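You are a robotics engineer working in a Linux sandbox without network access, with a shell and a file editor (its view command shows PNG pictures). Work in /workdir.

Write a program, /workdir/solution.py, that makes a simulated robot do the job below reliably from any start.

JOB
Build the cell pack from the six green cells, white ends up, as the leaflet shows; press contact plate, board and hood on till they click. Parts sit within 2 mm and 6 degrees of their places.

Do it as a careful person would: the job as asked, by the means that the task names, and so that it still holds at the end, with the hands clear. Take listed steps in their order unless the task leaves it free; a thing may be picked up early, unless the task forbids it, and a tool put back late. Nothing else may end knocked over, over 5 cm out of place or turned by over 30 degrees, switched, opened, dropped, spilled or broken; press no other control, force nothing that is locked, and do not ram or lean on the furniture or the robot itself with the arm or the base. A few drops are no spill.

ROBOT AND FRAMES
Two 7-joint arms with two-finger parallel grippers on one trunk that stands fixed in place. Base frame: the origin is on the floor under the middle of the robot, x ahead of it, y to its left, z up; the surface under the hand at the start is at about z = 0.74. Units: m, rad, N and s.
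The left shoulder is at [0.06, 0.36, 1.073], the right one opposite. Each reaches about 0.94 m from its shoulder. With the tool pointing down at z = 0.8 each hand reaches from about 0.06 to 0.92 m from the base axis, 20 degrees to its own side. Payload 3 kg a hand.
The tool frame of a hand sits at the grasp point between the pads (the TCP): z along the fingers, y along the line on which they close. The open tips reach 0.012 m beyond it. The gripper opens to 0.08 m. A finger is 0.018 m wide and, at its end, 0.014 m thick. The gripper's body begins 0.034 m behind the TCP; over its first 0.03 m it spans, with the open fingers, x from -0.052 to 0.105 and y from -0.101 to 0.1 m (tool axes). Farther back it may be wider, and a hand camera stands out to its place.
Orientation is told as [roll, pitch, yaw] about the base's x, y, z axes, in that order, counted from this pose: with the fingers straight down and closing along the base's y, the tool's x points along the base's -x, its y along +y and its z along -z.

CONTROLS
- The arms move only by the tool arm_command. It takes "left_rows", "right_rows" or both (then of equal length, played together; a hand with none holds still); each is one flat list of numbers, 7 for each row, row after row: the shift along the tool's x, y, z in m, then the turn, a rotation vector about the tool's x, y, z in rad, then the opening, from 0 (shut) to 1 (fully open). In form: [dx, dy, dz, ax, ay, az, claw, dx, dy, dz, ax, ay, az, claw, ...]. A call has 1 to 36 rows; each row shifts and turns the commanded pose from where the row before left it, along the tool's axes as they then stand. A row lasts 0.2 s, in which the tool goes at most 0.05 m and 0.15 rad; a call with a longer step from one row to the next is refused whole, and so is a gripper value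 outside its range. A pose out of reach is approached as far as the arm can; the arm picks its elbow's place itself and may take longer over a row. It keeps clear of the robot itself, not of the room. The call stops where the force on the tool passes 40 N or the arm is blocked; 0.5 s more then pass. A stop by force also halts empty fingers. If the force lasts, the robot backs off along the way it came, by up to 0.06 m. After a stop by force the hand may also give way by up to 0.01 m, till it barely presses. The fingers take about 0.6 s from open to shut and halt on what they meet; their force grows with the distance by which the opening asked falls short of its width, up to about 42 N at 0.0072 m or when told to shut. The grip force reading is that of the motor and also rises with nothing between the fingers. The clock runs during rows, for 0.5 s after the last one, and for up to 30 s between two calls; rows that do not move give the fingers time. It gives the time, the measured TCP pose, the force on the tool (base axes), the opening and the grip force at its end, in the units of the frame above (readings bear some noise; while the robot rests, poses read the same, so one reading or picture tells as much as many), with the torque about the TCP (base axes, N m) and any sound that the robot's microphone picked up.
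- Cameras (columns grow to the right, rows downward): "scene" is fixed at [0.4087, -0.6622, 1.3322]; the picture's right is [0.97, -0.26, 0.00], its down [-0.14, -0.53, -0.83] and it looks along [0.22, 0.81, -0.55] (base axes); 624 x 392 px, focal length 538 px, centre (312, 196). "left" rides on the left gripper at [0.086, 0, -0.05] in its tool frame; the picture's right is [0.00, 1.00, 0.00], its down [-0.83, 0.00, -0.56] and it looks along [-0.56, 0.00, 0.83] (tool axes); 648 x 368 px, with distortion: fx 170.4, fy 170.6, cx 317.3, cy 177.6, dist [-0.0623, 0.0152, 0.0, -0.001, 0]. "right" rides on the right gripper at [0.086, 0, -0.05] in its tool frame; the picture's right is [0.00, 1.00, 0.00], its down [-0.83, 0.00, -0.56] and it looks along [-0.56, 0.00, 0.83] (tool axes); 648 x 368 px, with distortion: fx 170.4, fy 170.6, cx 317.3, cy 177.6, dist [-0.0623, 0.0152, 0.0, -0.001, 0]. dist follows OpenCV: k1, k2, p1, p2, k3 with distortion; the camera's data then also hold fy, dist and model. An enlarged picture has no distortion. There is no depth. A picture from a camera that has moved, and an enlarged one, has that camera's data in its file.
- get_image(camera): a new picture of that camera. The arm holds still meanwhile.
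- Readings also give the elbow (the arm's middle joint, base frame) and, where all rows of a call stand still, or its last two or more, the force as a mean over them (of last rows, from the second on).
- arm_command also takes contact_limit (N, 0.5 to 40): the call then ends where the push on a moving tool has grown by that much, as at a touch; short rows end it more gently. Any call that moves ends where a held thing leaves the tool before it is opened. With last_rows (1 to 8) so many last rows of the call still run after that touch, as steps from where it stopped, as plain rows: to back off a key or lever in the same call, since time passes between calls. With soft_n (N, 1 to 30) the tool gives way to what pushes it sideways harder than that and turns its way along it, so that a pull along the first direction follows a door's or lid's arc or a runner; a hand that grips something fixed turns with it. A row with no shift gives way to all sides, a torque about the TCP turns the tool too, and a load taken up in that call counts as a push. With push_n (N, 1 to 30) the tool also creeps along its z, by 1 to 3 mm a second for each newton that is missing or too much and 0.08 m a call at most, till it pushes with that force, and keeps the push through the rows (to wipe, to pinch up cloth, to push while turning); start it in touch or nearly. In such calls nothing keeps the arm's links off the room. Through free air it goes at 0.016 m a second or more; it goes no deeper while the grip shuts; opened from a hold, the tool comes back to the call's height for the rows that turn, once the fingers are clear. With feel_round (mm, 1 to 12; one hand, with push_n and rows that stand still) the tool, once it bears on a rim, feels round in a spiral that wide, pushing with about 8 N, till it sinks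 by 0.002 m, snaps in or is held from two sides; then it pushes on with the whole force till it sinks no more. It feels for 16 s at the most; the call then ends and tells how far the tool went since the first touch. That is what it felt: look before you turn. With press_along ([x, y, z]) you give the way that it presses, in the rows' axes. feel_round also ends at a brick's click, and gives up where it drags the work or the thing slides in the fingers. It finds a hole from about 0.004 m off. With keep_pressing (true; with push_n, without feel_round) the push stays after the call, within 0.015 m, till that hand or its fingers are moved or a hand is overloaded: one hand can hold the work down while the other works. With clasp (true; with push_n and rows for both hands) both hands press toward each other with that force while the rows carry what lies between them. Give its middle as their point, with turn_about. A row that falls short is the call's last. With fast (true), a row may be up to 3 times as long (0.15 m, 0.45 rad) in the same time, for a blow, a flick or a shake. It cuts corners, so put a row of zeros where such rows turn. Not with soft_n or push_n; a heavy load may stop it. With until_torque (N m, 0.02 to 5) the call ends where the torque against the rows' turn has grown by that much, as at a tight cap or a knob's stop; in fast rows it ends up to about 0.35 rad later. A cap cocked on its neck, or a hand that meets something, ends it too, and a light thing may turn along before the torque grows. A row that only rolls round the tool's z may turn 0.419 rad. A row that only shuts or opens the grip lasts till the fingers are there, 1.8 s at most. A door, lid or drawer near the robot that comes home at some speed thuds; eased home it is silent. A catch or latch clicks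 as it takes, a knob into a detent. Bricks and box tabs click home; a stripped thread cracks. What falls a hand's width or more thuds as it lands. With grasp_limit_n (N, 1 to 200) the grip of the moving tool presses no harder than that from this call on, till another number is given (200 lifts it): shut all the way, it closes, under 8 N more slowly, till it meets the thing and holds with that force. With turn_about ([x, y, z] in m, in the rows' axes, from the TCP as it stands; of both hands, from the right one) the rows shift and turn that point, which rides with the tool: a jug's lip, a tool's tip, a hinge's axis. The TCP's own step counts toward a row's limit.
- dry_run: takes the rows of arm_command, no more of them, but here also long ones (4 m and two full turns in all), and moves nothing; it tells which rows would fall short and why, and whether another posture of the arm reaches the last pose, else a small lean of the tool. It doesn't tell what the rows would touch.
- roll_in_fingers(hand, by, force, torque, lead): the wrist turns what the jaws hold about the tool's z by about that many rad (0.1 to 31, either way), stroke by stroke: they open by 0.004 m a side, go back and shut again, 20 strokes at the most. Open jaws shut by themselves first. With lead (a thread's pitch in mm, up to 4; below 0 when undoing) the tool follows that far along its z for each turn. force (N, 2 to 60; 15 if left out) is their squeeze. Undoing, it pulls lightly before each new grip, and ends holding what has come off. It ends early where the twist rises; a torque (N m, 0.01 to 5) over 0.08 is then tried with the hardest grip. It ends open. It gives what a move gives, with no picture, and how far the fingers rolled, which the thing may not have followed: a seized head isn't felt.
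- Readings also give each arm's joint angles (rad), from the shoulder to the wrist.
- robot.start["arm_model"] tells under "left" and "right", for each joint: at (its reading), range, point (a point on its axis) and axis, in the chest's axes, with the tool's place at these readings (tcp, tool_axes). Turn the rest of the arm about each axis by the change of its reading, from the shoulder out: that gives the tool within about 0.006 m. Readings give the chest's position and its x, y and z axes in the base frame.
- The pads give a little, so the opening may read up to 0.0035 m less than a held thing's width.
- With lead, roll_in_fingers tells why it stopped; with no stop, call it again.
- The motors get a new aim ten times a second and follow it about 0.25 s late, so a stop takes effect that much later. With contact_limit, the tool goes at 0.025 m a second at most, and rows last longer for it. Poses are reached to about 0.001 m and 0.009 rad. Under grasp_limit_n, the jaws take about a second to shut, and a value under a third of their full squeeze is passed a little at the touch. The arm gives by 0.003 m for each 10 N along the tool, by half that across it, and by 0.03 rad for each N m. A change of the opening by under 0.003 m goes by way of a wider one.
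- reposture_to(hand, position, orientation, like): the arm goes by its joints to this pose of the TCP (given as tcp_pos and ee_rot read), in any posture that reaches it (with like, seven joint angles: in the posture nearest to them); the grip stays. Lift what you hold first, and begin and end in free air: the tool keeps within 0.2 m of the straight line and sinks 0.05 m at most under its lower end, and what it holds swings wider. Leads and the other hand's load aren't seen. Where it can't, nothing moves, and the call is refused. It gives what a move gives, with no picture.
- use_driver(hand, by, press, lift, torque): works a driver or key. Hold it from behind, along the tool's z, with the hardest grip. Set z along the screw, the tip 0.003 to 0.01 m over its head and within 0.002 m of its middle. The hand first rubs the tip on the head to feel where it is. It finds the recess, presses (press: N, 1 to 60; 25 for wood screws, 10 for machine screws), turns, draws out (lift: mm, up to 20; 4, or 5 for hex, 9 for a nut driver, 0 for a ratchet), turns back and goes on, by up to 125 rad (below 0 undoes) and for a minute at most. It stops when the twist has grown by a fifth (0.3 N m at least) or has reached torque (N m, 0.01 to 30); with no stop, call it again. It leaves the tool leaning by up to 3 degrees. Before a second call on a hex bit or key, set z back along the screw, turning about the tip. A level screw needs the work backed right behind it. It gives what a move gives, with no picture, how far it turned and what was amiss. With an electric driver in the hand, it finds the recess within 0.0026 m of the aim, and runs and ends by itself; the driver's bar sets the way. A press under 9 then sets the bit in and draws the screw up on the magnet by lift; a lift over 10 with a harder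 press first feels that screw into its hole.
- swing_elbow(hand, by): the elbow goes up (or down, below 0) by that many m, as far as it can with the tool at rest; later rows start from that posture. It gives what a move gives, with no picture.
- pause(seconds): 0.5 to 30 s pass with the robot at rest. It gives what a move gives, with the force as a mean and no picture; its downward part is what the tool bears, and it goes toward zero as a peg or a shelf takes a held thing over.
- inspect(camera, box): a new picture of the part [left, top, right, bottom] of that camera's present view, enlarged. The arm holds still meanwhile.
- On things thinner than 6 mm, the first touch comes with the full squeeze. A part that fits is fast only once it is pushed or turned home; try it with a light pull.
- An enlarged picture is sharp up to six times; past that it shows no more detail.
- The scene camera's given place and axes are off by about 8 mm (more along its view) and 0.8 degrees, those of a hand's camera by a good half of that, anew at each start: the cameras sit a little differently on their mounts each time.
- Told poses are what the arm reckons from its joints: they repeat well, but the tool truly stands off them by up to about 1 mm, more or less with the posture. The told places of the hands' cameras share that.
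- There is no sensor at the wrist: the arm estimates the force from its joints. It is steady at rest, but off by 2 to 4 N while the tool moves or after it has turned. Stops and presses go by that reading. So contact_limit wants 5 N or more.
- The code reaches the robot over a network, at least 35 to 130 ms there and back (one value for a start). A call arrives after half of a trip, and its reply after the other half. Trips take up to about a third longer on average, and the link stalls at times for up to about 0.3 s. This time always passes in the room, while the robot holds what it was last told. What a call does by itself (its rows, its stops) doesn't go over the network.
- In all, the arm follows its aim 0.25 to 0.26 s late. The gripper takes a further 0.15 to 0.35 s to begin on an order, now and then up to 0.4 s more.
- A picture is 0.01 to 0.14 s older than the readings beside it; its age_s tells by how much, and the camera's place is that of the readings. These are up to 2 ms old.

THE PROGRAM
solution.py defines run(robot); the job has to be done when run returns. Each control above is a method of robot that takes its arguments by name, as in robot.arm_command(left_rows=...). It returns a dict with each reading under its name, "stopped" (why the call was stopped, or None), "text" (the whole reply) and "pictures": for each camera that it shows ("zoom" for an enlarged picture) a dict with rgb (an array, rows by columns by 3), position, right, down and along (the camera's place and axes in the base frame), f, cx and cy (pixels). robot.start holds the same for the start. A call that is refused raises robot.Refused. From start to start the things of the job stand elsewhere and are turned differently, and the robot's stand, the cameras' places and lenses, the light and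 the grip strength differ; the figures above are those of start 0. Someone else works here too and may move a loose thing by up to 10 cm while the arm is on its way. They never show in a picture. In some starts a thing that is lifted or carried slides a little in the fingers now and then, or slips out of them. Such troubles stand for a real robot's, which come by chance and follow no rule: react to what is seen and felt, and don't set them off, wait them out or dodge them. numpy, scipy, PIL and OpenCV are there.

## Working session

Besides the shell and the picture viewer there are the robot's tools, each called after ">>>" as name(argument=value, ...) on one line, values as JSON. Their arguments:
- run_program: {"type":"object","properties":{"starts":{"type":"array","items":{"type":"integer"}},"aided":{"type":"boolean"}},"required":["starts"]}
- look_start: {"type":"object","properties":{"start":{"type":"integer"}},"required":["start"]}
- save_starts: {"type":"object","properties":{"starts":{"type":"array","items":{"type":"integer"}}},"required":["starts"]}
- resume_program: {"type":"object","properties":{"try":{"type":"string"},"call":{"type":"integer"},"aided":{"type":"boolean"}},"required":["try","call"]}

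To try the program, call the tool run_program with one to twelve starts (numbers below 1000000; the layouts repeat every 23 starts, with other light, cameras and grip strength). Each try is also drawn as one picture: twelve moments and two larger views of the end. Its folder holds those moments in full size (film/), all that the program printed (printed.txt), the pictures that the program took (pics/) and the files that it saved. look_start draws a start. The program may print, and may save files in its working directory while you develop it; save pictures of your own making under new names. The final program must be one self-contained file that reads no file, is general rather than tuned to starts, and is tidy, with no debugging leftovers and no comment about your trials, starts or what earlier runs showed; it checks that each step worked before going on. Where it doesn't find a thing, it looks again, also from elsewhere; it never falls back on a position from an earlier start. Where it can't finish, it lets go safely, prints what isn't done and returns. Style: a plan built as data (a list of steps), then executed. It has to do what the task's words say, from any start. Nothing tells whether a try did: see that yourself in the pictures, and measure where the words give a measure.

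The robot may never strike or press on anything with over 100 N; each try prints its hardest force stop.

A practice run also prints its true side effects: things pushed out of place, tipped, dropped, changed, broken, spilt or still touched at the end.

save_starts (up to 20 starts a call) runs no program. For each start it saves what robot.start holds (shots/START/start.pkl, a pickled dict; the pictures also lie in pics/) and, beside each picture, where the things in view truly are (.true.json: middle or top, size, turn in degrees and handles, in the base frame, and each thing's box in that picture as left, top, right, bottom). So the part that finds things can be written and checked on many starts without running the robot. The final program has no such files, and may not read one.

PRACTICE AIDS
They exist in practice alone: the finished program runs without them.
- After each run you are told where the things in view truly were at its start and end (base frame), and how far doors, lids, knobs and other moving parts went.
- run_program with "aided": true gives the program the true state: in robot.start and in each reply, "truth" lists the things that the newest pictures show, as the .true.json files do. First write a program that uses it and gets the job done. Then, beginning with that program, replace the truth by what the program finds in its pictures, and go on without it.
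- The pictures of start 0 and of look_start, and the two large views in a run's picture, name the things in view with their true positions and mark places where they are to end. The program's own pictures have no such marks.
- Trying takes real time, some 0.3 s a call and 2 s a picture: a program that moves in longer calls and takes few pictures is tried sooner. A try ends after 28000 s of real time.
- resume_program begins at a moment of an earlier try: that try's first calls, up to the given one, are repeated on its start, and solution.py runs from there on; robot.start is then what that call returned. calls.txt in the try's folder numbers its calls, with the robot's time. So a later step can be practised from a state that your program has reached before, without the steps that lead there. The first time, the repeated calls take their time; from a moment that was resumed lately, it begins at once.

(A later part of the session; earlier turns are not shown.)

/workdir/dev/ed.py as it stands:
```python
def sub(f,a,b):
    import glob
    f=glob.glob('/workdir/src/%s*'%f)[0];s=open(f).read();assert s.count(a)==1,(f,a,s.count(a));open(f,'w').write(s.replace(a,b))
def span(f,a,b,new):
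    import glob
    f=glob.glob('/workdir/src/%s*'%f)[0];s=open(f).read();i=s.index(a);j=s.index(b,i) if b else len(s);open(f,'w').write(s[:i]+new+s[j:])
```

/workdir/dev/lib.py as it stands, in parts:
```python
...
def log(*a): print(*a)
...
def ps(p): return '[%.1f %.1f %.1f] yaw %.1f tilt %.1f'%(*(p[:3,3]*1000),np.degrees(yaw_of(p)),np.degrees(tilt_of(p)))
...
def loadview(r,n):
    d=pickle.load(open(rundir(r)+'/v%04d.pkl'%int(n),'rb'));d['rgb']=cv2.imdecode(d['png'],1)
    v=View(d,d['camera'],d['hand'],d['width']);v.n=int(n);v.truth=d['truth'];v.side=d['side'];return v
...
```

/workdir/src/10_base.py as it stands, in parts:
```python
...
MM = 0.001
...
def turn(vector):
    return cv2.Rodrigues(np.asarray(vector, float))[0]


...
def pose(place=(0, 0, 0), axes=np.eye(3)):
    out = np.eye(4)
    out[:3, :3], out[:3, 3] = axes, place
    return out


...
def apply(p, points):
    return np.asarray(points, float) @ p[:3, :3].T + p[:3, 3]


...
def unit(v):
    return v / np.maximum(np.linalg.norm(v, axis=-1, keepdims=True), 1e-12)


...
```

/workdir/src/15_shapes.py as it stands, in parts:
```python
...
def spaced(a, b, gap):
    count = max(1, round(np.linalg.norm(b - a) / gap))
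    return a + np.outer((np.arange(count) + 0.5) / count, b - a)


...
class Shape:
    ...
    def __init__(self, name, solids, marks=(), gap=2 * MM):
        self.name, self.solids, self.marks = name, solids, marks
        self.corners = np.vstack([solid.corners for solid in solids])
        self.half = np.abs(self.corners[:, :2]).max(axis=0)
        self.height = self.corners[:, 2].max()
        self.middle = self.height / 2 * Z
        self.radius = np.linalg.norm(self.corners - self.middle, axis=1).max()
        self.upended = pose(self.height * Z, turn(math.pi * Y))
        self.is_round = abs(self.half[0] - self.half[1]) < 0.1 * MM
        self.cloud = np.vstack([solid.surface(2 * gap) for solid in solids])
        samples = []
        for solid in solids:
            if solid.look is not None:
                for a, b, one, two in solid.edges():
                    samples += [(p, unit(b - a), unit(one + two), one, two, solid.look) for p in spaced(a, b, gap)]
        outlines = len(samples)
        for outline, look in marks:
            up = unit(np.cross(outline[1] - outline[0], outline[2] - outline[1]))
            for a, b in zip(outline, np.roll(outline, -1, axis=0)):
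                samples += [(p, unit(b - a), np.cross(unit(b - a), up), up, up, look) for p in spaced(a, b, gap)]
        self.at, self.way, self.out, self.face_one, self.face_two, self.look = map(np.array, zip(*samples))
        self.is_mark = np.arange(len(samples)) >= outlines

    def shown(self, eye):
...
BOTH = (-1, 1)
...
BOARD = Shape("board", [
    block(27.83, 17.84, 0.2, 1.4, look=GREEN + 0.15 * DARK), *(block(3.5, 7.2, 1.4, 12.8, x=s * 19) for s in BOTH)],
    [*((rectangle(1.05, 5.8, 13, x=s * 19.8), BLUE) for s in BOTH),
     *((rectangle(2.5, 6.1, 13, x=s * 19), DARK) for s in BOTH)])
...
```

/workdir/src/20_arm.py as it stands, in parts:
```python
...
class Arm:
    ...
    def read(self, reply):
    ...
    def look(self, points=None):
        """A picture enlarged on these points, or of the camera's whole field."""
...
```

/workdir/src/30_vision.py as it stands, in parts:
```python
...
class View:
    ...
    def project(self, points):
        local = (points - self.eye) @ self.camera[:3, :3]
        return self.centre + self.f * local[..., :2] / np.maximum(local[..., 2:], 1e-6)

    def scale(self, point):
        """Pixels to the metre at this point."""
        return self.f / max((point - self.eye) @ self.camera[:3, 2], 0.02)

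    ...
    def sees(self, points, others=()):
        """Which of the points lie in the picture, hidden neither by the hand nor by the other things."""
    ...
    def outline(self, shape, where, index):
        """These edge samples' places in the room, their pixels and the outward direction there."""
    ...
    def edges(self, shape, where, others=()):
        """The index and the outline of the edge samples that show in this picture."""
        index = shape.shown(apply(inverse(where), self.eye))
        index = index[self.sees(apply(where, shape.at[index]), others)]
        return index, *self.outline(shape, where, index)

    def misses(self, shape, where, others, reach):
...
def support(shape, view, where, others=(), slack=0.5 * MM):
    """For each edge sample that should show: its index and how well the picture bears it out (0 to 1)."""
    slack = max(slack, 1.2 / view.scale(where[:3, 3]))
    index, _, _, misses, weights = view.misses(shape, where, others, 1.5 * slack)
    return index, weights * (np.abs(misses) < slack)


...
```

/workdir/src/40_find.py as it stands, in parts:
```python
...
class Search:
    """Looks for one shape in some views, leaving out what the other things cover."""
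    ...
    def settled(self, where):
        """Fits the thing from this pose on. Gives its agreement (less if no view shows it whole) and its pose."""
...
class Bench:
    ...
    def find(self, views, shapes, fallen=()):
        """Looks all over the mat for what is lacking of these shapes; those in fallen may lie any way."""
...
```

>>> run_program(starts=[57,87,88,89,90,91,92,93])

```text
start 57: the program ran to its end; ended at 626 s after 376 calls; force stops 0; side effects: none; picture: runs/030_start57/film.png
truly, at the start (base frame, m): cell tray middle [0.485, 0.147, 0.772], turned 42.0 degrees; green cell middle [0.666, 0.033, 0.773], turned -151.0 degrees; green cell middle [0.782, 0.11, 0.773], turned -169.0 degrees; green cell middle [0.555, 0.245, 0.773], turned -174.0 degrees; green cell middle [0.737, 0.017, 0.773], turned -18.0 degrees; green cell middle [0.783, 0.326, 0.773], turned 24.0 degrees; green cell middle [0.547, 0.047, 0.773], turned -56.0 degrees; contact plate middle [0.643, -0.048, 0.746], turned -107.0 degrees; usb board middle [0.781, -0.129, 0.754], turned -180.0 degrees; case hood middle [0.642, -0.231, 0.78], turned -167.0 degrees; dead cell middle [0.686, 0.322, 0.778], turned -90.0 degrees; dead cell middle [0.734, 0.226, 0.778], turned -90.0 degrees; cell stand middle [0.71, 0.25, 0.749], turned -90.0 degrees; board rest middle [0.751, -0.108, 0.746], turned -90.0 degrees; battery cover middle [0.7, -0.436, 0.755], turned -90.0 degrees; leaflet middle [0.929, 0.06, 0.873], turned -90.0 degrees
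truly, at the end (base frame, m): cell tray middle [0.431, -0.032, 0.772], turned 90.0 degrees; green cell middle [0.442, -0.032, 0.779], turned 179.0 degrees; green cell middle [0.421, -0.032, 0.779], turned -168.0 degrees; green cell middle [0.442, -0.054, 0.779], turned -173.0 degrees; green cell middle [0.42, -0.011, 0.779], turned -17.0 degrees; green cell middle [0.421, -0.054, 0.779], turned 25.0 degrees; green cell middle [0.442, -0.011, 0.779], turned -56.0 degrees; contact plate middle [0.431, -0.032, 0.81], turned -90.0 degrees; usb board middle [0.431, -0.032, 0.82], turned 90.0 degrees; case hood middle [0.431, -0.032, 0.786], turned -90.0 degrees; dead cell middle [0.686, 0.322, 0.778], turned -90.0 degrees; battery cover middle [0.7, -0.436, 0.755], turned -90.0 degrees; cell stand middle [0.71, 0.25, 0.749], turned -90.0 degrees; dead cell middle [0.734, 0.226, 0.778], turned -90.0 degrees; wide parts rest middle [0.7, -0.52, 0.746], turned -90.0 degrees; circuit board middle [0.7, -0.52, 0.755], turned -90.0 degrees
put cell 2 into the tray: a board nearby seems to have moved
press the board on: no loose board is in sight
press the board on: no loose board is in sight
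The cell pack is built.

start 87: the program ran to its end; ended at 560 s after 365 calls; force stops 0; side effects: none; picture: runs/030_start87/film.png
truly, at the start (base frame, m): cell tray middle [0.677, -0.177, 0.772], turned -38.0 degrees; green cell middle [0.902, 0.318, 0.773], turned 105.0 degrees; green cell middle [0.862, 0.384, 0.773], turned -93.0 degrees; green cell middle [0.629, -0.104, 0.773], turned 26.0 degrees; green cell middle [0.597, 0.328, 0.773], turned 82.0 degrees; green cell middle [0.72, 0.131, 0.773], turned -120.0 degrees; green cell middle [0.616, 0.102, 0.773], turned 135.0 degrees; contact plate middle [0.82, -0.216, 0.746], turned -104.0 degrees; usb board middle [0.695, -0.066, 0.746], turned 82.0 degrees; case hood middle [0.751, 0.024, 0.78], turned -40.0 degrees; board rest middle [0.81, -0.075, 0.747], turned -90.0 degrees; dead cell middle [0.736, 0.322, 0.778], turned -90.0 degrees; battery cover middle [0.75, -0.436, 0.755], turned -90.0 degrees; dead cell middle [0.784, 0.226, 0.778], turned -90.0 degrees; cell stand middle [0.76, 0.25, 0.749], turned -90.0 degrees
truly, at the end (base frame, m): cell tray middle [0.481, 0.003, 0.772], turned -90.0 degrees; green cell middle [0.471, 0.003, 0.779], turned 105.0 degrees; green cell middle [0.471, -0.018, 0.779], turned -94.0 degrees; green cell middle [0.492, 0.003, 0.779], turned 26.0 degrees; green cell middle [0.471, 0.025, 0.779], turned 81.0 degrees; green cell middle [0.492, -0.018, 0.779], turned -123.0 degrees; green cell middle [0.492, 0.025, 0.779], turned 135.0 degrees; contact plate middle [0.481, 0.003, 0.81], turned -90.0 degrees; usb board middle [0.481, 0.003, 0.82], turned 90.0 degrees; case hood middle [0.481, 0.003, 0.786], turned 90.0 degrees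; dead cell middle [0.736, 0.322, 0.778], turned -90.0 degrees; battery cover middle [0.75, -0.436, 0.755], turned -90.0 degrees; cell stand middle [0.76, 0.25, 0.749], turned -90.0 degrees
press the contact plate on: the contact plate is not where it was
The cell pack is built.

start 88: the program ran to its end; ended at 521 s after 330 calls; force stops 0; side effects: none; picture: runs/030_start88/film.png
truly, at the start (base frame, m): cell tray middle [0.807, 0.091, 0.772], turned 106.0 degrees; green cell middle [0.888, 0.208, 0.773], turned -149.0 degrees; green cell middle [0.802, 0.02, 0.773], turned 1.0 degrees; green cell middle [0.629, 0.19, 0.773], turned 96.0 degrees; green cell middle [0.649, 0.304, 0.773], turned -100.0 degrees; green cell middle [0.646, 0.092, 0.773], turned 105.0 degrees; green cell middle [0.627, 0.25, 0.773], turned -162.0 degrees; contact plate middle [0.717, 0.043, 0.746], turned 48.0 degrees; usb board middle [0.788, -0.192, 0.746], turned 86.0 degrees; case hood middle [0.69, -0.191, 0.78], turned 53.0 degrees; dead cell middle [0.786, 0.372, 0.778], turned -90.0 degrees; cell stand middle [0.81, 0.3, 0.749], turned -90.0 degrees; dead cell middle [0.834, 0.276, 0.778], turned -90.0 degrees; board rest middle [0.86, -0.025, 0.747], turned -90.0 degrees; battery cover middle [0.8, -0.386, 0.755], turned -90.0 degrees
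truly, at the end (base frame, m): cell tray middle [0.486, 0.012, 0.772], turned 89.0 degrees; green cell middle [0.475, -0.009, 0.779], turned -148.0 degrees; green cell middle [0.476, 0.013, 0.779], turned 1.0 degrees; green cell middle [0.497, 0.012, 0.779], turned 125.0 degrees; green cell middle [0.476, 0.034, 0.779], turned -100.0 degrees; green cell middle [0.498, 0.034, 0.779], turned 103.0 degrees; green cell middle [0.497, -0.009, 0.779], turned -167.0 degrees; contact plate middle [0.486, 0.012, 0.81], turned -91.0 degrees; usb board middle [0.486, 0.012, 0.82], turned -90.0 degrees; case hood middle [0.486, 0.012, 0.786], turned 89.0 degrees; dead cell middle [0.786, 0.372, 0.778], turned -90.0 degrees
put cell 2 into the tray: a cell nearby seems to have moved
The cell pack is built.

start 89: the program ran to its end; ended at 442 s after 298 calls; force stops 0; side effects: none; picture: runs/030_start89/film.png
truly, at the start (base frame, m): cell tray middle [0.515, 0.221, 0.772], turned -94.0 degrees; green cell middle [0.813, 0.275, 0.773], turned 178.0 degrees; green cell middle [0.682, 0.103, 0.773], turned 117.0 degrees; green cell middle [0.567, 0.145, 0.773], turned 174.0 degrees; green cell middle [0.519, 0.312, 0.773], turned 165.0 degrees; green cell middle [0.712, 0.05, 0.773], turned -132.0 degrees; green cell middle [0.704, 0.378, 0.773], turned 90.0 degrees; contact plate middle [0.602, -0.075, 0.746], turned 97.0 degrees; usb board middle [0.683, -0.025, 0.746], turned -15.0 degrees; case hood middle [0.704, -0.292, 0.78], turned 74.0 degrees; dead cell middle [0.686, 0.322, 0.778], turned -90.0 degrees; board rest middle [0.76, -0.075, 0.747], turned -90.0 degrees; cell stand middle [0.71, 0.25, 0.749], turned -90.0 degrees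; dead cell middle [0.734, 0.226, 0.778], turned -90.0 degrees
truly, at the end (base frame, m): cell tray middle [0.487, 0.001, 0.772], turned -91.0 degrees; green cell middle [0.476, 0.001, 0.779], turned 177.0 degrees; green cell middle [0.498, 0.001, 0.779], turned 115.0 degrees; green cell middle [0.498, 0.022, 0.779], turned 173.0 degrees; green cell middle [0.477, 0.022, 0.779], turned 164.0 degrees; green cell middle [0.497, -0.021, 0.779], turned -127.0 degrees; green cell middle [0.476, -0.02, 0.779], turned 88.0 degrees; contact plate middle [0.487, 0.001, 0.81], turned 89.0 degrees; usb board middle [0.487, 0.001, 0.82], turned -91.0 degrees; case hood middle [0.487, 0.001, 0.786], turned 89.0 degrees; dead cell middle [0.686, 0.322, 0.778], turned -90.0 degrees; battery cover middle [0.7, -0.436, 0.755], turned -90.0 degrees; cell stand middle [0.71, 0.25, 0.749], turned -90.0 degrees; dead cell middle [0.734, 0.226, 0.778], turned -90.0 degrees; wide parts rest middle [0.7, -0.52, 0.746], turned -90.0 degrees; circuit board middle [0.7, -0.52, 0.755], turned -90.0 degrees
The cell pack is built.

start 90: the program ran to its end; ended at 478 s after 316 calls; force stops 0; side effects: none; picture: runs/030_start90/film.png
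truly, at the start (base frame, m): cell tray middle [0.569, -0.011, 0.772], turned 102.0 degrees; green cell middle [0.485, 0.058, 0.773], turned 140.0 degrees; green cell middle [0.74, 0.102, 0.773], turned 5.0 degrees; green cell middle [0.591, 0.09, 0.773], turned 34.0 degrees; green cell middle [0.719, 0.429, 0.773], turned 81.0 degrees; green cell middle [0.746, 0.39, 0.773], turned 134.0 degrees; green cell middle [0.799, 0.34, 0.773], turned 111.0 degrees; contact plate middle [0.653, 0.031, 0.746], turned 178.0 degrees; usb board middle [0.776, 0.025, 0.746], turned 24.0 degrees; case hood middle [0.84, -0.21, 0.78], turned -8.0 degrees; dead cell middle [0.686, 0.322, 0.778], turned -90.0 degrees; board rest middle [0.76, -0.075, 0.747], turned -90.0 degrees; dead cell middle [0.734, 0.226, 0.778], turned -90.0 degrees; cell stand middle [0.71, 0.25, 0.749], turned -90.0 degrees; battery cover middle [0.7, -0.436, 0.755], turned -90.0 degrees
truly, at the end (base frame, m): cell tray middle [0.567, -0.06, 0.772], turned 90.0 degrees; green cell middle [0.578, -0.038, 0.779], turned 140.0 degrees; green cell middle [0.577, -0.081, 0.779], turned 5.0 degrees; green cell middle [0.577, -0.06, 0.779], turned 34.0 degrees; green cell middle [0.556, -0.081, 0.779], turned 21.0 degrees; green cell middle [0.556, -0.06, 0.779], turned 148.0 degrees; green cell middle [0.556, -0.038, 0.779], turned 111.0 degrees; contact plate middle [0.567, -0.06, 0.81], turned 90.0 degrees; usb board middle [0.567, -0.06, 0.82], turned 90.0 degrees; case hood middle [0.567, -0.06, 0.786], turned 90.0 degrees; dead cell middle [0.686, 0.322, 0.778], turned -90.0 degrees; battery cover middle [0.7, -0.436, 0.755], turned -90.0 degrees; cell stand middle [0.71, 0.25, 0.749], turned -90.0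 degrees; dead cell middle [0.734, 0.226, 0.778], turned -90.0 degrees; wide parts rest middle [0.7, -0.52, 0.746], turned -90.0 degrees; circuit board middle [0.7, -0.52, 0.755], turned -90.0 degrees
press the board on: the board is not where it was
The cell pack is built.

start 91: the program ran to its end; ended at 514 s after 347 calls; force stops 0; side effects: none; picture: runs/030_start91/film.png
truly, at the start (base frame, m): cell tray middle [0.556, 0.332, 0.772], turned -86.0 degrees; green cell middle [0.522, 0.059, 0.773], turned 34.0 degrees; green cell middle [0.692, 0.029, 0.773], turned 31.0 degrees; green cell middle [0.632, 0.127, 0.773], turned 4.0 degrees; green cell middle [0.652, 0.467, 0.773], turned -143.0 degrees; green cell middle [0.611, 0.396, 0.773], turned -100.0 degrees; green cell middle [0.631, 0.243, 0.773], turned 113.0 degrees; contact plate middle [0.556, -0.033, 0.746], turned -48.0 degrees; usb board middle [0.747, -0.161, 0.746], turned -84.0 degrees; case hood middle [0.66, -0.091, 0.78], turned 70.0 degrees; board rest middle [0.76, -0.025, 0.747], turned -90.0 degrees; dead cell middle [0.686, 0.372, 0.778], turned -90.0 degrees; cell stand middle [0.71, 0.3, 0.749], turned -90.0 degrees; dead cell middle [0.734, 0.276, 0.778], turned -90.0 degrees
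truly, at the end (base frame, m): cell tray middle [0.388, 0.011, 0.772], turned -91.0 degrees; green cell middle [0.399, 0.032, 0.779], turned 33.0 degrees; green cell middle [0.398, -0.011, 0.779], turned 30.0 degrees; green cell middle [0.398, 0.01, 0.779], turned 3.0 degrees; green cell middle [0.376, -0.01, 0.779], turned 171.0 degrees; green cell middle [0.377, 0.011, 0.779], turned -101.0 degrees; green cell middle [0.378, 0.033, 0.779], turned 112.0 degrees; contact plate middle [0.388, 0.011, 0.81], turned 89.0 degrees; usb board middle [0.388, 0.011, 0.82], turned -91.0 degrees; case hood middle [0.388, 0.011, 0.786], turned 89.0 degrees; dead cell middle [0.686, 0.372, 0.778], turned -90.0 degrees; battery cover middle [0.7, -0.386, 0.755], turned -90.0 degrees; cell stand middle [0.71, 0.3, 0.749], turned -90.0 degrees; dead cell middle [0.734, 0.276, 0.778], turned -90.0 degrees; circuit board middle [0.7, -0.47, 0.755], turned -90.0 degrees; wide parts rest middle [0.7, -0.47, 0.746], turned -90.0 degrees
press the contact plate on: a hood nearby seems to have moved
The cell pack is built.

start 92: the program ran to its end; ended at 443 s after 294 calls; force stops 0; side effects: none; picture: runs/030_start92/film.png
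truly, at the start (base frame, m): cell tray middle [0.729, -0.052, 0.772], turned 71.0 degrees; green cell middle [0.83, 0.3, 0.773], turned -18.0 degrees; green cell middle [0.552, 0.183, 0.773], turned 67.0 degrees; green cell middle [0.62, 0.086, 0.773], turned -50.0 degrees; green cell middle [0.725, 0.12, 0.773], turned -73.0 degrees; green cell middle [0.608, 0.15, 0.773], turned 51.0 degrees; green cell middle [0.77, 0.076, 0.773], turned 178.0 degrees; contact plate middle [0.537, 0.034, 0.746], turned 96.0 degrees; usb board middle [0.746, -0.171, 0.746], turned -13.0 degrees; case hood middle [0.597, -0.202, 0.78], turned -130.0 degrees; dead cell middle [0.736, 0.322, 0.778], turned -90.0 degrees; dead cell middle [0.784, 0.226, 0.778], turned -90.0 degrees; cell stand middle [0.76, 0.25, 0.749], turned -90.0 degrees; battery cover middle [0.75, -0.436, 0.755], turned -90.0 degrees; board rest middle [0.81, -0.075, 0.747], turned -90.0 degrees; wide parts rest middle [0.75, -0.52, 0.746], turned -90.0 degrees
truly, at the end (base frame, m): cell tray middle [0.441, -0.039, 0.772], turned 90.0 degrees; green cell middle [0.43, -0.06, 0.779], turned -18.0 degrees; green cell middle [0.452, -0.039, 0.779], turned 60.0 degrees; green cell middle [0.452, -0.018, 0.779], turned -51.0 degrees; green cell middle [0.431, -0.017, 0.779], turned -73.0 degrees; green cell middle [0.451, -0.06, 0.779], turned 51.0 degrees; green cell middle [0.43, -0.039, 0.779], turned 177.0 degrees; contact plate middle [0.441, -0.039, 0.81], turned 90.0 degrees; usb board middle [0.441, -0.039, 0.82], turned -91.0 degrees; case hood middle [0.441, -0.039, 0.786], turned -91.0 degrees; dead cell middle [0.736, 0.322, 0.778], turned -90.0 degrees; battery cover middle [0.75, -0.436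, 0.755], turned -90.0 degrees; cell stand middle [0.76, 0.25, 0.749], turned -90.0 degrees
The cell pack is built.

start 93: the program ran to its end; ended at 485 s after 313 calls; force stops 0; side effects: none; picture: runs/030_start93/film.png
truly, at the start (base frame, m): cell tray middle [0.73, 0.058, 0.772], turned -50.0 degrees; green cell middle [0.839, 0.284, 0.773], turned 79.0 degrees; green cell middle [0.82, 0.383, 0.773], turned -156.0 degrees; green cell middle [0.839, 0.161, 0.773], turned 147.0 degrees; green cell middle [0.694, 0.376, 0.773], turned 133.0 degrees; green cell middle [0.636, 0.108, 0.773], turned -126.0 degrees; green cell middle [0.658, 0.186, 0.773], turned 137.0 degrees; contact plate middle [0.549, -0.021, 0.746], turned 57.0 degrees; usb board middle [0.756, -0.092, 0.749], turned -18.0 degrees; case hood middle [0.725, -0.197, 0.78], turned 64.0 degrees; dead cell middle [0.736, 0.322, 0.778], turned -90.0 degrees; dead cell middle [0.784, 0.226, 0.778], turned -90.0 degrees; cell stand middle [0.76, 0.25, 0.749], turned -90.0 degrees; board rest middle [0.815, -0.097, 0.747], turned -74.0 degrees
truly, at the end (base frame, m): cell tray middle [0.462, 0.04, 0.772], turned -90.0 degrees; green cell middle [0.451, 0.061, 0.779], turned 80.0 degrees; green cell middle [0.451, 0.04, 0.779], turned -156.0 degrees; green cell middle [0.451, 0.018, 0.779], turned 146.0 degrees; green cell middle [0.473, 0.019, 0.779], turned 133.0 degrees; green cell middle [0.472, 0.061, 0.779], turned -126.0 degrees; green cell middle [0.472, 0.04, 0.779], turned 137.0 degrees; contact plate middle [0.462, 0.04, 0.81], turned -90.0 degrees; usb board middle [0.462, 0.04, 0.82], turned -90.0 degrees; case hood middle [0.462, 0.04, 0.786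], turned 90.0 degrees; dead cell middle [0.736, 0.322, 0.778], turned -90.0 degrees; battery cover middle [0.75, -0.436, 0.755], turned -90.0 degrees; cell stand middle [0.76, 0.25, 0.749], turned -90.0 degrees
The cell pack is built.
```

```bash
cd /workdir && grep -h 'leant\|thud\|crack\|CRASH' runs/030_*/log.txt | cut -c1-260 | head; grep '^found board \[\|^examine\|^TROUBLE\|^gone\|^faint\|^STEP.*board\|^on pack' runs/030_start57/log.txt | cut -c1-150; grep -H '^faint' runs/030_*/log.txt | grep -v start57
```

```text
faint board [779.1 -128.3 746.4] yaw 1.0 tilt 15.5 0.54
examine board [779.1 -128.3 746.4] yaw 1.0 tilt 15.5
examined [779.8 -129.2 748.2] yaw 0.2 tilt 15.8 0.95
TROUBLE a board nearby seems to have moved 
gone board [779.8 -129.2 748.2] yaw 0.2 tilt 15.8
examine contact plate [642.1 -46.7 740.0] yaw 72.7 tilt 0.0
examined [643.3 -47.2 740.0] yaw 72.6 tilt 0.0 0.98
STEP press the board on 0
TROUBLE no loose board is in sight 
STEP press the board on 1
on pack board [-14.6 -5.7 72.8] yaw 91.0 tilt 0.0 0.2
faint board [773.5 -119.2 752.8] yaw 84.8 tilt 180.0 0.45
examine board [773.5 -119.2 752.8] yaw 84.8 tilt 180.0
examined [769.7 -119.7 761.7] yaw 161.6 tilt 166.4 0.3
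faint board [773.4 -119.5 752.8] yaw -94.1 tilt 180.0 0.44
examine board [773.4 -119.5 752.8] yaw -94.1 tilt 180.0
examined [770.2 -119.6 761.3] yaw -21.0 tilt 166.4 0.28
TROUBLE no loose board is in sight 
STEP press the board on 2
on pack board [13.2 -6.8 72.8] yaw 89.9 tilt 0.0 0.28
found board [779.6 -128.3 746.5] yaw 0.7 tilt 15.7 0.67
examine board [779.6 -128.3 746.5] yaw 0.7 tilt 15.7
examined [781.0 -129.0 746.5] yaw 0.0 tilt 15.7 0.99
examine board [624.8 -58.8 739.8] yaw 0.0 tilt 0.0
examined [623.4 -59.3 739.8] yaw 0.1 tilt 0.0 1.0
```

```bash
cd /workdir && python3 - <<'E'
exec(open('/workdir/dev/sv.py').read().split("if __name__")[0])
L=open('/workdir/runs/030_start57/log.txt').read().split('\n')
i=[k for k,l in enumerate(L) if 'board nearby' in l][0]; j=[k for k,l in enumerate(L) if l.startswith('gone board')][0]
ns=[int(m.group(1)) for l in L[i-1:j] if (m:=_re.match(r'  #(\d+) look',l))]
k=[k for k,l in enumerate(L) if l.startswith('examine board')][0]
ex=[loadview('30_57',int(m.group(1))) for l in L[k-4:k] if (m:=_re.match(r'  #(\d+) look',l))]
best=max((Search(BOARD,ex,slack=MM).settled(pose([.7798,-.1292,.7482],turn(s*np.radians(15.8)*Y))) for s in BOTH),key=lambda r:r[0]); w=best[1]; print(best[0],ps(w))
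ims=[];p=apply(w,BOARD.middle)
for n in ns:
    v=loadview('30_57',n); idx,bo=support(BOARD,v,w,(),3*MM)
    if len(idx):
        blue=BOARD.look[idx][:,2]>0.9; m=BOARD.is_mark[idx]
        print(n,len(idx),'px/mm %.2f'%(v.scale(p)/1000),'outline %.2f blue %.2f dark %.2f'%(bo[~m].mean(),bo[blue].mean(),bo[m&~blue].mean()),'cos %.2f'%(unit(v.eye-p)@w[:3,2]))
E
```

```text
0.990644834441704 [779.8 -129.3 748.2] yaw 0.2 tilt 15.8
96 137 px/mm 0.69 outline 0.60 blue 0.28 dark 0.28 cos 0.30
99 145 px/mm 0.77 outline 0.56 blue 0.14 dark 0.51 cos 0.36
100 145 px/mm 0.38 outline 0.51 blue 0.00 dark 0.18 cos 0.36
102 21 px/mm 0.83 outline 0.39 blue nan dark nan cos 0.41
103 140 px/mm 0.41 outline 0.29 blue 0.04 dark 0.08 cos 0.41
106 150 px/mm 0.79 outline 0.79 blue 0.35 dark 0.42 cos 0.41
107 150 px/mm 0.39 outline 0.82 blue 0.01 dark 0.17 cos 0.41
110 150 px/mm 0.82 outline 0.89 blue 0.41 dark 0.36 cos 0.46
111 150 px/mm 0.40 outline 0.89 blue 0.07 dark 0.19 cos 0.46<stdin>:13: RuntimeWarning: Mean of empty slice.
numpy/_core/_methods.py:144: RuntimeWarning: invalid value encountered in divide
  ret = ret.dtype.type(ret / rcount)
```

```bash
cd /workdir && cat > /tmp/run3.sh <<'E'
#!/bin/bash
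cd /workdir; tag=$1; shift; a=(); b=(); i=0; for r in "$@"; do if ((i%2)); then a+=($r); else b+=($r); fi; i=$((i+1)); done
python3 dev/sv.py -v "${a[@]}" > /tmp/a.txt 2>&1 & python3 dev/sv.py -v "${b[@]}" > /tmp/b.txt 2>&1; wait; cat /tmp/a.txt /tmp/b.txt > /tmp/sv_$tag.txt
python3 - <<P
import re,collections,numpy as np
d=collections.defaultdict(list)
for l in open('/tmp/sv_$tag.txt'):
    if l.startswith('found'): d[l[6:l.index('[')]].append(float(l.split()[-1]))
    elif 'Error' in l or ('lacking' in l and "lacking [('dead cell', 2)] bad []" not in l): print(l.split(' mat')[0],l[l.find('lacking'):].strip()[:150])
print({k:(len(v),round(float(np.mean(v)),2),min(v)) for k,v in d.items()})
P
E
chmod +x /tmp/run3.sh; R=$(ls -d runs/02[89]_* runs/030_* | sed 's/runs\/0//; s/_start/_/'); /tmp/run3.sh old $R; cp -r src /tmp/src_030; python3 - <<'E'
exec(open('/workdir/dev/ed.py').read())
sub('15','''samples += [(p, unit(b - a), unit(one + two), one, two, solid.look) for p in spaced(a, b, gap)]
        outlines = len(samples)
''','''samples += [(p, unit(b - a), unit(one + two), one, two, solid.look, 0) for p in spaced(a, b, gap)]
''')
sub('15','''                samples += [(p, unit(b - a), np.cross(unit(b - a), up), up, up, look) for p in spaced(a, b, gap)]
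        self.at, self.way, self.out, self.face_one, self.face_two, self.look = map(np.array, zip(*samples))
        self.is_mark = np.arange(len(samples)) >= outlines
''','''                out = np.cross(unit(b - a), up)
                samples += [(p, unit(b - a), out, up, up, look, np.ptp(outline @ out)) for p in spaced(a, b, gap)]
        self.at, self.way, self.out, self.face_one, self.face_two, self.look, self.width = map(np.array, zip(*samples))
        self.is_mark = self.width > 0
''')
sub('30','''        index = index[self.sees(apply(where, shape.at[index]), others)]
        return index, *self.outline(shape, where, index)
''','''        points, pixels, normals = self.outline(shape, where, index)
        across = self.project(apply(where, (shape.at - shape.out * shape.width[:, None])[index])) - pixels
        too_fine = shape.is_mark[index] & (np.abs((across * normals).sum(axis=1)) < 1.8)
        seen = self.sees(points, others) & ~too_fine
        return index[seen], points[seen], pixels[seen], normals[seen]
''')
E
/tmp/run3.sh new $R
```

```text
28_66 [46] lacking [('dead cell', 2)] bad [('hood', '[701.6 -200.6 740.0] yaw 75.8 tilt 0.0', np.float64(0.091))] 9s
30_89 [48] lacking [('dead cell', 2)] bad [('hood', '[620.4 -312.1 740.0] yaw 60.8 tilt 0.0', np.float64(0.086))] 8s
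30_57 [34] lacking [('dead cell', 2), ('board', 1)] bad [] 32s
30_92 [46] lacking [('dead cell', 2)] bad [('hood', '[661.9 -265.9 740.0] yaw 59.2 tilt 0.0', np.float64(0.091))] 8s
{'cell ': (144, 0.91, 0.64), 'dead cell ': (48, 0.88, 0.64), 'cell stand ': (24, 0.96, 0.82), 'hood ': (24, 0.89, 0.71), 'tray ': (24, 1.0, 0.97), 'board ': (23, 0.87, 0.62), 'contact plate ': (24, 0.98, 0.88), 'board rest ': (24, 0.94, 0.89)}
28_66 [46] lacking [('dead cell', 2)] bad [('hood', '[701.6 -200.6 740.0] yaw 75.8 tilt 0.0', np.float64(0.091))] 8s
30_89 [48] lacking [('dead cell', 2)] bad [('hood', '[620.4 -312.1 740.0] yaw 60.8 tilt 0.0', np.float64(0.086))] 7s
30_92 [46] lacking [('dead cell', 2)] bad [('hood', '[661.9 -265.9 740.0] yaw 59.2 tilt 0.0', np.float64(0.091))] 7s
{'cell ': (144, 0.91, 0.64), 'dead cell ': (48, 0.88, 0.64), 'cell stand ': (24, 0.96, 0.82), 'hood ': (24, 0.89, 0.71), 'tray ': (24, 1.0, 0.97), 'board ': (24, 0.86, 0.63), 'contact plate ': (24, 0.98, 0.88), 'board rest ': (24, 0.94, 0.89)}
```

```bash
cd /workdir && python3 dev/final.py && grep -n '#' solution.py | cut -c1-140; grep -n 'print(\|open(\|import ' solution.py; python3 -c "import solution; print(len(solution.PLAN))"; md5sum solution.py
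```

```text
1944 lines
unused ['run']
write-only set()
25:# ---------------------------------------------------------------- poses (4 x 4 matrices)
110:# ---------------------------------------------------------------- shapes (sizes are given in mm)
112:# How the inside of an edge differs from its outside: weights on red, green and blue,
113:# and last the weight of a step in brightness either way.
293:# ---------------------------------------------------------------- arms
515:# ---------------------------------------------------------------- seeing
791:# ---------------------------------------------------------------- finding
1043:            # A pack that shows nowhere else may just be covered by a part that fell on it.
1047:# ---------------------------------------------------------------- keeping clear
1136:# ---------------------------------------------------------------- looking about
1138:# Places of the camera round a thing: direction (degrees), distance, height, the hand's pitch and its turn aside.
1314:# ---------------------------------------------------------------- picking and carrying
1587:            # The wrist can't turn a flat part all the way over, but far enough for it to tip onto its foot.
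1668:# ---------------------------------------------------------------- building the pack
1707:        # The last two come from fits to pictures that show next to nothing of a thing.
1767:            # The pack is hidden now, and can only be where the hood is.
2:import contextlib
3:import functools
4:import itertools
5:import math
6:import re
7:from dataclasses import dataclass, field
9:import cv2
10:import numpy as np
11:from scipy.optimize import least_squares
12:from scipy.spatial import ConvexHull, cKDTree
13:from scipy.spatial.transform import Rotation
1924:                print(f"{step.title}: {trouble}")
1933:                print(f"take the hands away: {trouble}")
1942:        print(f"Not done: {step.title}")
1944:        print("The cell pack is built.")
11
b0196c569782027f7ce2e37b4bb9ff66  solution.py
```

>>> run_program(starts=[94,95,96,97,98,99,100,101])

```text
start 94: the program ran to its end; ended at 446 s after 299 calls; force stops 0; side effects: none; picture: runs/031_start94/film.png
truly, at the start (base frame, m): cell tray middle [0.543, 0.217, 0.772], turned 23.0 degrees; green cell middle [0.58, 0.133, 0.773], turned -2.0 degrees; green cell middle [0.707, 0.113, 0.773], turned -100.0 degrees; green cell middle [0.779, 0.109, 0.773], turned -153.0 degrees; green cell middle [0.786, 0.341, 0.773], turned 156.0 degrees; green cell middle [0.623, 0.405, 0.773], turned -116.0 degrees; green cell middle [0.617, 0.07, 0.773], turned 139.0 degrees; contact plate middle [0.691, -0.18, 0.746], turned 77.0 degrees; usb board middle [0.607, -0.12, 0.746], turned -156.0 degrees; case hood middle [0.759, 0.031, 0.78], turned -170.0 degrees; dead cell middle [0.686, 0.322, 0.778], turned -90.0 degrees; cell stand middle [0.71, 0.25, 0.749], turned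 -90.0 degrees; dead cell middle [0.734, 0.226, 0.778], turned -90.0 degrees; board rest middle [0.76, -0.075, 0.747], turned -90.0 degrees
truly, at the end (base frame, m): cell tray middle [0.472, 0.0, 0.772], turned 90.0 degrees; green cell middle [0.483, 0.0, 0.779], turned -1.0 degrees; green cell middle [0.483, -0.021, 0.779], turned -102.0 degrees; green cell middle [0.461, 0.022, 0.779], turned 163.0 degrees; green cell middle [0.461, -0.021, 0.779], turned 156.0 degrees; green cell middle [0.461, 0.0, 0.779], turned -117.0 degrees; green cell middle [0.483, 0.021, 0.779], turned 145.0 degrees; contact plate middle [0.472, 0.0, 0.81], turned 90.0 degrees; usb board middle [0.472, 0.0, 0.82], turned -90.0 degrees; case hood middle [0.472, 0.0, 0.786], turned 91.0 degrees; dead cell middle [0.686, 0.322, 0.778], turned -90.0 degrees; battery cover middle [0.7, -0.436, 0.755], turned -90.0 degrees; cell stand middle [0.71, 0.25, 0.749], turned -90.0 degrees; dead cell middle [0.734, 0.226, 0.778], turned -90.0 degrees; wide parts rest middle [0.7, -0.52, 0.746], turned -90.0 degrees; circuit board middle [0.7, -0.52, 0.755], turned -90.0 degrees
The cell pack is built.

start 95: the program ran to its end; ended at 449 s after 297 calls; force stops 0; side effects: none; picture: runs/031_start95/film.png
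truly, at the start (base frame, m): cell tray middle [0.77, 0.114, 0.772], turned -157.0 degrees; green cell middle [0.851, 0.348, 0.773], turned -56.0 degrees; green cell middle [0.585, 0.015, 0.773], turned 109.0 degrees; green cell middle [0.659, 0.223, 0.773], turned -102.0 degrees; green cell middle [0.734, 0.179, 0.773], turned 97.0 degrees; green cell middle [0.594, 0.104, 0.773], turned 62.0 degrees; green cell middle [0.641, 0.151, 0.773], turned -123.0 degrees; contact plate middle [0.709, -0.042, 0.746], turned 135.0 degrees; usb board middle [0.744, -0.025, 0.755], turned -92.0 degrees; case hood middle [0.552, -0.084, 0.78], turned 159.0 degrees; board rest middle [0.81, -0.025, 0.747], turned -90.0 degrees; battery cover middle [0.75, -0.386, 0.755], turned -90.0 degrees; leaflet middle [0.964, 0.003, 0.873], turned -89.0 degrees; wide parts rest middle [0.75, -0.47, 0.746], turned -90.0 degrees; circuit board middle [0.75, -0.47, 0.755], turned -90.0 degrees; dead cell middle [0.736, 0.372, 0.778], turned -90.0 degrees
truly, at the end (base frame, m): cell tray middle [0.399, 0.009, 0.772], turned -90.0 degrees; green cell middle [0.388, -0.012, 0.779], turned -55.0 degrees; green cell middle [0.409, 0.03, 0.779], turned 109.0 degrees; green cell middle [0.388, 0.03, 0.779], turned -101.0 degrees; green cell middle [0.388, 0.009, 0.779], turned 98.0 degrees; green cell middle [0.41, 0.009, 0.779], turned 62.0 degrees; green cell middle [0.41, -0.012, 0.779], turned -123.0 degrees; contact plate middle [0.399, 0.009, 0.81], turned 91.0 degrees; usb board middle [0.399, 0.009, 0.82], turned -89.0 degrees; case hood middle [0.399, 0.009, 0.786], turned 91.0 degrees; dead cell middle [0.736, 0.372, 0.778], turned -90.0 degrees; battery cover middle [0.75, -0.386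, 0.755], turned -90.0 degrees; cell stand middle [0.76, 0.3, 0.749], turned -90.0 degrees; dead cell middle [0.784, 0.276, 0.778], turned -90.0 degrees; circuit board middle [0.75, -0.47, 0.755], turned -90.0 degrees; wide parts rest middle [0.75, -0.47, 0.746], turned -90.0 degrees
The cell pack is built.

start 96: the program ran to its end; ended at 409 s after 270 calls; force stops 0; side effects: none; picture: runs/031_start96/film.png
truly, at the start (base frame, m): cell tray middle [0.759, 0.022, 0.772], turned -23.0 degrees; green cell middle [0.759, 0.133, 0.773], turned 3.0 degrees; green cell middle [0.592, -0.026, 0.773], turned 9.0 degrees; green cell middle [0.599, 0.122, 0.773], turned 142.0 degrees; green cell middle [0.731, 0.374, 0.773], turned -40.0 degrees; green cell middle [0.562, 0.08, 0.773], turned -129.0 degrees; green cell middle [0.511, 0.167, 0.773], turned 33.0 degrees; contact plate middle [0.659, -0.077, 0.746], turned -100.0 degrees; usb board middle [0.669, 0.027, 0.746], turned 118.0 degrees; case hood middle [0.691, -0.287, 0.78], turned -123.0 degrees; board rest middle [0.76, -0.075, 0.747], turned -90.0 degrees; dead cell middle [0.686, 0.322, 0.778], turned -90.0 degrees; dead cell middle [0.734, 0.226, 0.778], turned -90.0 degrees; cell stand middle [0.71, 0.25, 0.749], turned -90.0 degrees; leaflet middle [0.929, 0.06, 0.873], turned -90.0 degrees; battery cover middle [0.7, -0.436, 0.755], turned -90.0 degrees
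truly, at the end (base frame, m): cell tray middle [0.448, -0.019, 0.772], turned -90.0 degrees; green cell middle [0.437, -0.019, 0.779], turned 3.0 degrees; green cell middle [0.458, 0.003, 0.779], turned 9.0 degrees; green cell middle [0.437, 0.003, 0.779], turned 142.0 degrees; green cell middle [0.437, -0.04, 0.779], turned -39.0 degrees; green cell middle [0.458, -0.019, 0.779], turned -130.0 degrees; green cell middle [0.458, -0.04, 0.779], turned 33.0 degrees; contact plate middle [0.448, -0.019, 0.81], turned -91.0 degrees; usb board middle [0.448, -0.019, 0.82], turned 89.0 degrees; case hood middle [0.448, -0.019, 0.786], turned -91.0 degrees; dead cell middle [0.686, 0.322, 0.778], turned -90.0 degrees; battery cover middle [0.7, -0.436, 0.755], turned -90.0 degrees; cell stand middle [0.71, 0.25, 0.749], turned -90.0 degrees; dead cell middle [0.734, 0.226, 0.778], turned -90.0 degrees; wide parts rest middle [0.7, -0.52, 0.746], turned -90.0 degrees; circuit board middle [0.7, -0.52, 0.755], turned -90.0 degrees
The cell pack is built.

start 97: the program ran to its end; ended at 500 s after 326 calls; force stops 0; side effects: none; picture: runs/031_start97/film.png
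truly, at the start (base frame, m): cell tray middle [0.692, 0.094, 0.772], turned -84.0 degrees; green cell middle [0.539, 0.323, 0.773], turned 35.0 degrees; green cell middle [0.848, 0.352, 0.773], turned -88.0 degrees; green cell middle [0.903, 0.288, 0.773], turned 162.0 degrees; green cell middle [0.585, 0.32, 0.773], turned 15.0 degrees; green cell middle [0.618, 0.108, 0.773], turned -127.0 degrees; green cell middle [0.495, 0.201, 0.773], turned -116.0 degrees; contact plate middle [0.589, -0.157, 0.746], turned -162.0 degrees; usb board middle [0.554, -0.011, 0.746], turned 43.0 degrees; case hood middle [0.677, -0.046, 0.78], turned -95.0 degrees; board rest middle [0.76, -0.025, 0.747], turned -90.0 degrees; leaflet middle [0.908, -0.008, 0.873], turned -92.0 degrees; dead cell middle [0.686, 0.372, 0.778], turned -90.0 degrees; battery cover middle [0.7, -0.386, 0.755], turned -90.0 degrees; dead cell middle [0.734, 0.276, 0.778], turned -90.0 degrees; cell stand middle [0.71, 0.3, 0.749], turned -90.0 degrees
truly, at the end (base frame, m): cell tray middle [0.448, 0.039, 0.772], turned -91.0 degrees; green cell middle [0.459, 0.017, 0.779], turned 33.0 degrees; green cell middle [0.438, 0.039, 0.779], turned -88.0 degrees; green cell middle [0.437, 0.018, 0.779], turned 162.0 degrees; green cell middle [0.438, 0.06, 0.779], turned 13.0 degrees; green cell middle [0.459, 0.038, 0.779], turned -124.0 degrees; green cell middle [0.459, 0.06, 0.779], turned -121.0 degrees; contact plate middle [0.448, 0.039, 0.81], turned -91.0 degrees; usb board middle [0.448, 0.039, 0.82], turned -91.0 degrees; case hood middle [0.448, 0.039, 0.786], turned -90.0 degrees; dead cell middle [0.686, 0.372, 0.778], turned -90.0 degrees; battery cover middle [0.7, -0.386, 0.755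], turned -90.0 degrees; cell stand middle [0.71, 0.3, 0.749], turned -90.0 degrees; dead cell middle [0.734, 0.276, 0.778], turned -90.0 degrees; circuit board middle [0.7, -0.47, 0.755], turned -90.0 degrees; wide parts rest middle [0.7, -0.47, 0.746], turned -90.0 degrees
stand the tray where both hands reach it: the tray is not where it was
The cell pack is built.

start 98: the program ran to its end; ended at 507 s after 342 calls; force stops 0; side effects: none; picture: runs/031_start98/film.png
truly, at the start (base frame, m): cell tray middle [0.601, 0.297, 0.772], turned 78.0 degrees; green cell middle [0.679, 0.137, 0.773], turned 150.0 degrees; green cell middle [0.617, 0.082, 0.773], turned -61.0 degrees; green cell middle [0.664, 0.095, 0.773], turned -147.0 degrees; green cell middle [0.744, 0.167, 0.773], turned 142.0 degrees; green cell middle [0.717, 0.087, 0.773], turned 65.0 degrees; green cell middle [0.849, 0.352, 0.773], turned -53.0 degrees; contact plate middle [0.546, 0.076, 0.746], turned 128.0 degrees; usb board middle [0.765, -0.136, 0.746], turned 179.0 degrees; case hood middle [0.666, -0.156, 0.78], turned 15.0 degrees; dead cell middle [0.736, 0.372, 0.778], turned -90.0 degrees; cell stand middle [0.76, 0.3, 0.749], turned -90.0 degrees; dead cell middle [0.784, 0.276, 0.778], turned -90.0 degrees; board rest middle [0.81, -0.025, 0.747], turned -90.0 degrees
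truly, at the end (base frame, m): cell tray middle [0.462, -0.006, 0.772], turned 90.0 degrees; green cell middle [0.473, -0.028, 0.779], turned 147.0 degrees; green cell middle [0.473, 0.015, 0.779], turned -57.0 degrees; green cell middle [0.473, -0.006, 0.779], turned -177.0 degrees; green cell middle [0.451, -0.006, 0.779], turned 143.0 degrees; green cell middle [0.452, 0.015, 0.779], turned 66.0 degrees; green cell middle [0.451, -0.028, 0.779], turned -54.0 degrees; contact plate middle [0.462, -0.006, 0.81], turned -90.0 degrees; usb board middle [0.462, -0.006, 0.82], turned 90.0 degrees; case hood middle [0.462, -0.006, 0.786], turned 90.0 degrees; dead cell middle [0.736, 0.372, 0.778], turned -90.0 degrees; battery cover middle [0.75, -0.386, 0.755], turned -90.0 degrees; cell stand middle [0.76, 0.3, 0.749], turned -90.0 degrees; dead cell middle [0.784, 0.276, 0.778], turned -90.0 degrees; circuit board middle [0.75, -0.47, 0.755], turned -90.0 degrees; wide parts rest middle [0.75, -0.47, 0.746], turned -90.0 degrees
put cell 1 into the tray: the left hand stopped: the held thing left the tool
The cell pack is built.

start 99: the program ran to its end; ended at 588 s after 386 calls; force stops 0; side effects: none; picture: runs/031_start99/film.png
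truly, at the start (base frame, m): cell tray middle [0.746, 0.063, 0.772], turned -12.0 degrees; green cell middle [0.661, 0.032, 0.773], turned -53.0 degrees; green cell middle [0.8, -0.112, 0.773], turned -131.0 degrees; green cell middle [0.891, 0.102, 0.773], turned -26.0 degrees; green cell middle [0.658, 0.135, 0.773], turned -47.0 degrees; green cell middle [0.937, 0.324, 0.773], turned -1.0 degrees; green cell middle [0.82, 0.095, 0.773], turned -108.0 degrees; contact plate middle [0.705, -0.057, 0.746], turned -89.0 degrees; usb board middle [0.711, -0.029, 0.759], turned -105.0 degrees; case hood middle [0.762, -0.195, 0.78], turned -24.0 degrees; dead cell middle [0.786, 0.322, 0.778], turned -90.0 degrees; cell stand middle [0.81, 0.25, 0.749], turned -90.0 degrees; dead cell middle [0.834, 0.226, 0.778], turned -90.0 degrees; board rest middle [0.86, -0.075, 0.747], turned -90.0 degrees
truly, at the end (base frame, m): cell tray middle [0.492, 0.002, 0.772], turned -91.0 degrees; green cell middle [0.503, 0.023, 0.779], turned -55.0 degrees; green cell middle [0.503, -0.02, 0.779], turned -131.0 degrees; green cell middle [0.481, 0.002, 0.779], turned -27.0 degrees; green cell middle [0.503, 0.002, 0.779], turned -47.0 degrees; green cell middle [0.481, -0.019, 0.779], turned -2.0 degrees; green cell middle [0.482, 0.024, 0.779], turned -109.0 degrees; contact plate middle [0.492, 0.002, 0.81], turned -91.0 degrees; usb board middle [0.492, 0.002, 0.82], turned -91.0 degrees; case hood middle [0.492, 0.002, 0.786], turned 90.0 degrees; dead cell middle [0.786, 0.322, 0.778], turned -90.0 degrees
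The cell pack is built.

start 100: the program ran to its end; ended at 657 s after 433 calls; force stops 0; side effects: none; picture: runs/031_start100/film.png
truly, at the start (base frame, m): cell tray middle [0.678, 0.008, 0.772], turned 116.0 degrees; green cell middle [0.621, 0.113, 0.773], turned -61.0 degrees; green cell middle [0.621, 0.236, 0.773], turned -33.0 degrees; green cell middle [0.784, 0.037, 0.773], turned 4.0 degrees; green cell middle [0.674, 0.164, 0.773], turned -164.0 degrees; green cell middle [0.81, 0.382, 0.773], turned -127.0 degrees; green cell middle [0.849, 0.311, 0.773], turned 122.0 degrees; contact plate middle [0.844, -0.213, 0.746], turned -62.0 degrees; usb board middle [0.739, -0.08, 0.749], turned 90.0 degrees; case hood middle [0.729, -0.248, 0.78], turned 163.0 degrees; dead cell middle [0.736, 0.322, 0.778], turned -90.0 degrees; dead cell middle [0.784, 0.226, 0.778], turned -90.0 degrees; cell stand middle [0.76, 0.25, 0.749], turned -90.0 degrees; key mat middle [0.75, -0.6, 0.755], turned -90.0 degrees; circuit board middle [0.75, -0.52, 0.755], turned -90.0 degrees; wide parts rest middle [0.75, -0.52, 0.746], turned -90.0 degrees
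truly, at the end (base frame, m): cell tray middle [0.478, 0.002, 0.772], turned 90.0 degrees; green cell middle [0.489, 0.023, 0.779], turned -61.0 degrees; green cell middle [0.468, -0.02, 0.779], turned -17.0 degrees; green cell middle [0.489, -0.02, 0.779], turned 4.0 degrees; green cell middle [0.489, 0.002, 0.779], turned -164.0 degrees; green cell middle [0.468, 0.002, 0.779], turned -127.0 degrees; green cell middle [0.467, 0.023, 0.779], turned 124.0 degrees; contact plate middle [0.478, 0.002, 0.81], turned 90.0 degrees; usb board middle [0.478, 0.002, 0.82], turned -90.0 degrees; case hood middle [0.478, 0.002, 0.786], turned 91.0 degrees; dead cell middle [0.736, 0.322, 0.778], turned -90.0 degrees; battery cover middle [0.75, -0.436, 0.755], turned -90.0 degrees; cell stand middle [0.76, 0.25, 0.749], turned -90.0 degrees
put cell 3 into the tray: the left hand stopped: the held thing left the tool
press the board on: a hood nearby seems to have moved
press the hood on: the hood is not where it was
The cell pack is built.

start 101: the program ran to its end; ended at 471 s after 306 calls; force stops 0; side effects: none; picture: runs/031_start101/film.png
truly, at the start (base frame, m): cell tray middle [0.793, -0.116, 0.772], turned 162.0 degrees; green cell middle [0.764, 0.208, 0.773], turned -139.0 degrees; green cell middle [0.719, 0.17, 0.773], turned 15.0 degrees; green cell middle [0.731, 0.469, 0.773], turned 29.0 degrees; green cell middle [0.874, 0.425, 0.773], turned -83.0 degrees; green cell middle [0.756, 0.114, 0.773], turned -159.0 degrees; green cell middle [0.646, 0.259, 0.773], turned 19.0 degrees; contact plate middle [0.69, -0.115, 0.746], turned -121.0 degrees; usb board middle [0.669, 0.018, 0.746], turned 21.0 degrees; case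 hood middle [0.638, 0.178, 0.78], turned 11.0 degrees; dead cell middle [0.736, 0.422, 0.778], turned -90.0 degrees; dead cell middle [0.784, 0.326, 0.778], turned -90.0 degrees; battery cover middle [0.75, -0.336, 0.755], turned -90.0 degrees; cell stand middle [0.76, 0.35, 0.749], turned -90.0 degrees; circuit board middle [0.75, -0.42, 0.755], turned -90.0 degrees; wide parts rest middle [0.75, -0.42, 0.746], turned -90.0 degrees
truly, at the end (base frame, m): cell tray middle [0.48, 0.0, 0.772], turned 90.0 degrees; green cell middle [0.469, 0.021, 0.779], turned -139.0 degrees; green cell middle [0.491, 0.021, 0.779], turned 15.0 degrees; green cell middle [0.469, -0.001, 0.779], turned 76.0 degrees; green cell middle [0.469, -0.022, 0.779], turned -82.0 degrees; green cell middle [0.491, 0.0, 0.779], turned -159.0 degrees; green cell middle [0.491, -0.022, 0.779], turned 19.0 degrees; contact plate middle [0.48, 0.0, 0.81], turned -90.0 degrees; usb board middle [0.48, 0.0, 0.82], turned 90.0 degrees; case hood middle [0.48, 0.0, 0.786], turned 90.0 degrees; dead cell middle [0.736, 0.422, 0.778], turned -90.0 degrees; battery cover middle [0.75, -0.336, 0.755], turned -90.0 degrees; circuit board middle [0.75, -0.42, 0.755], turned -90.0 degrees; cell stand middle [0.76, 0.35, 0.749], turned -90.0 degrees; wide parts rest middle [0.75, -0.42, 0.746], turned -90.0 degrees; dead cell middle [0.784, 0.326, 0.778], turned -90.0 degrees
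The cell pack is built.
```

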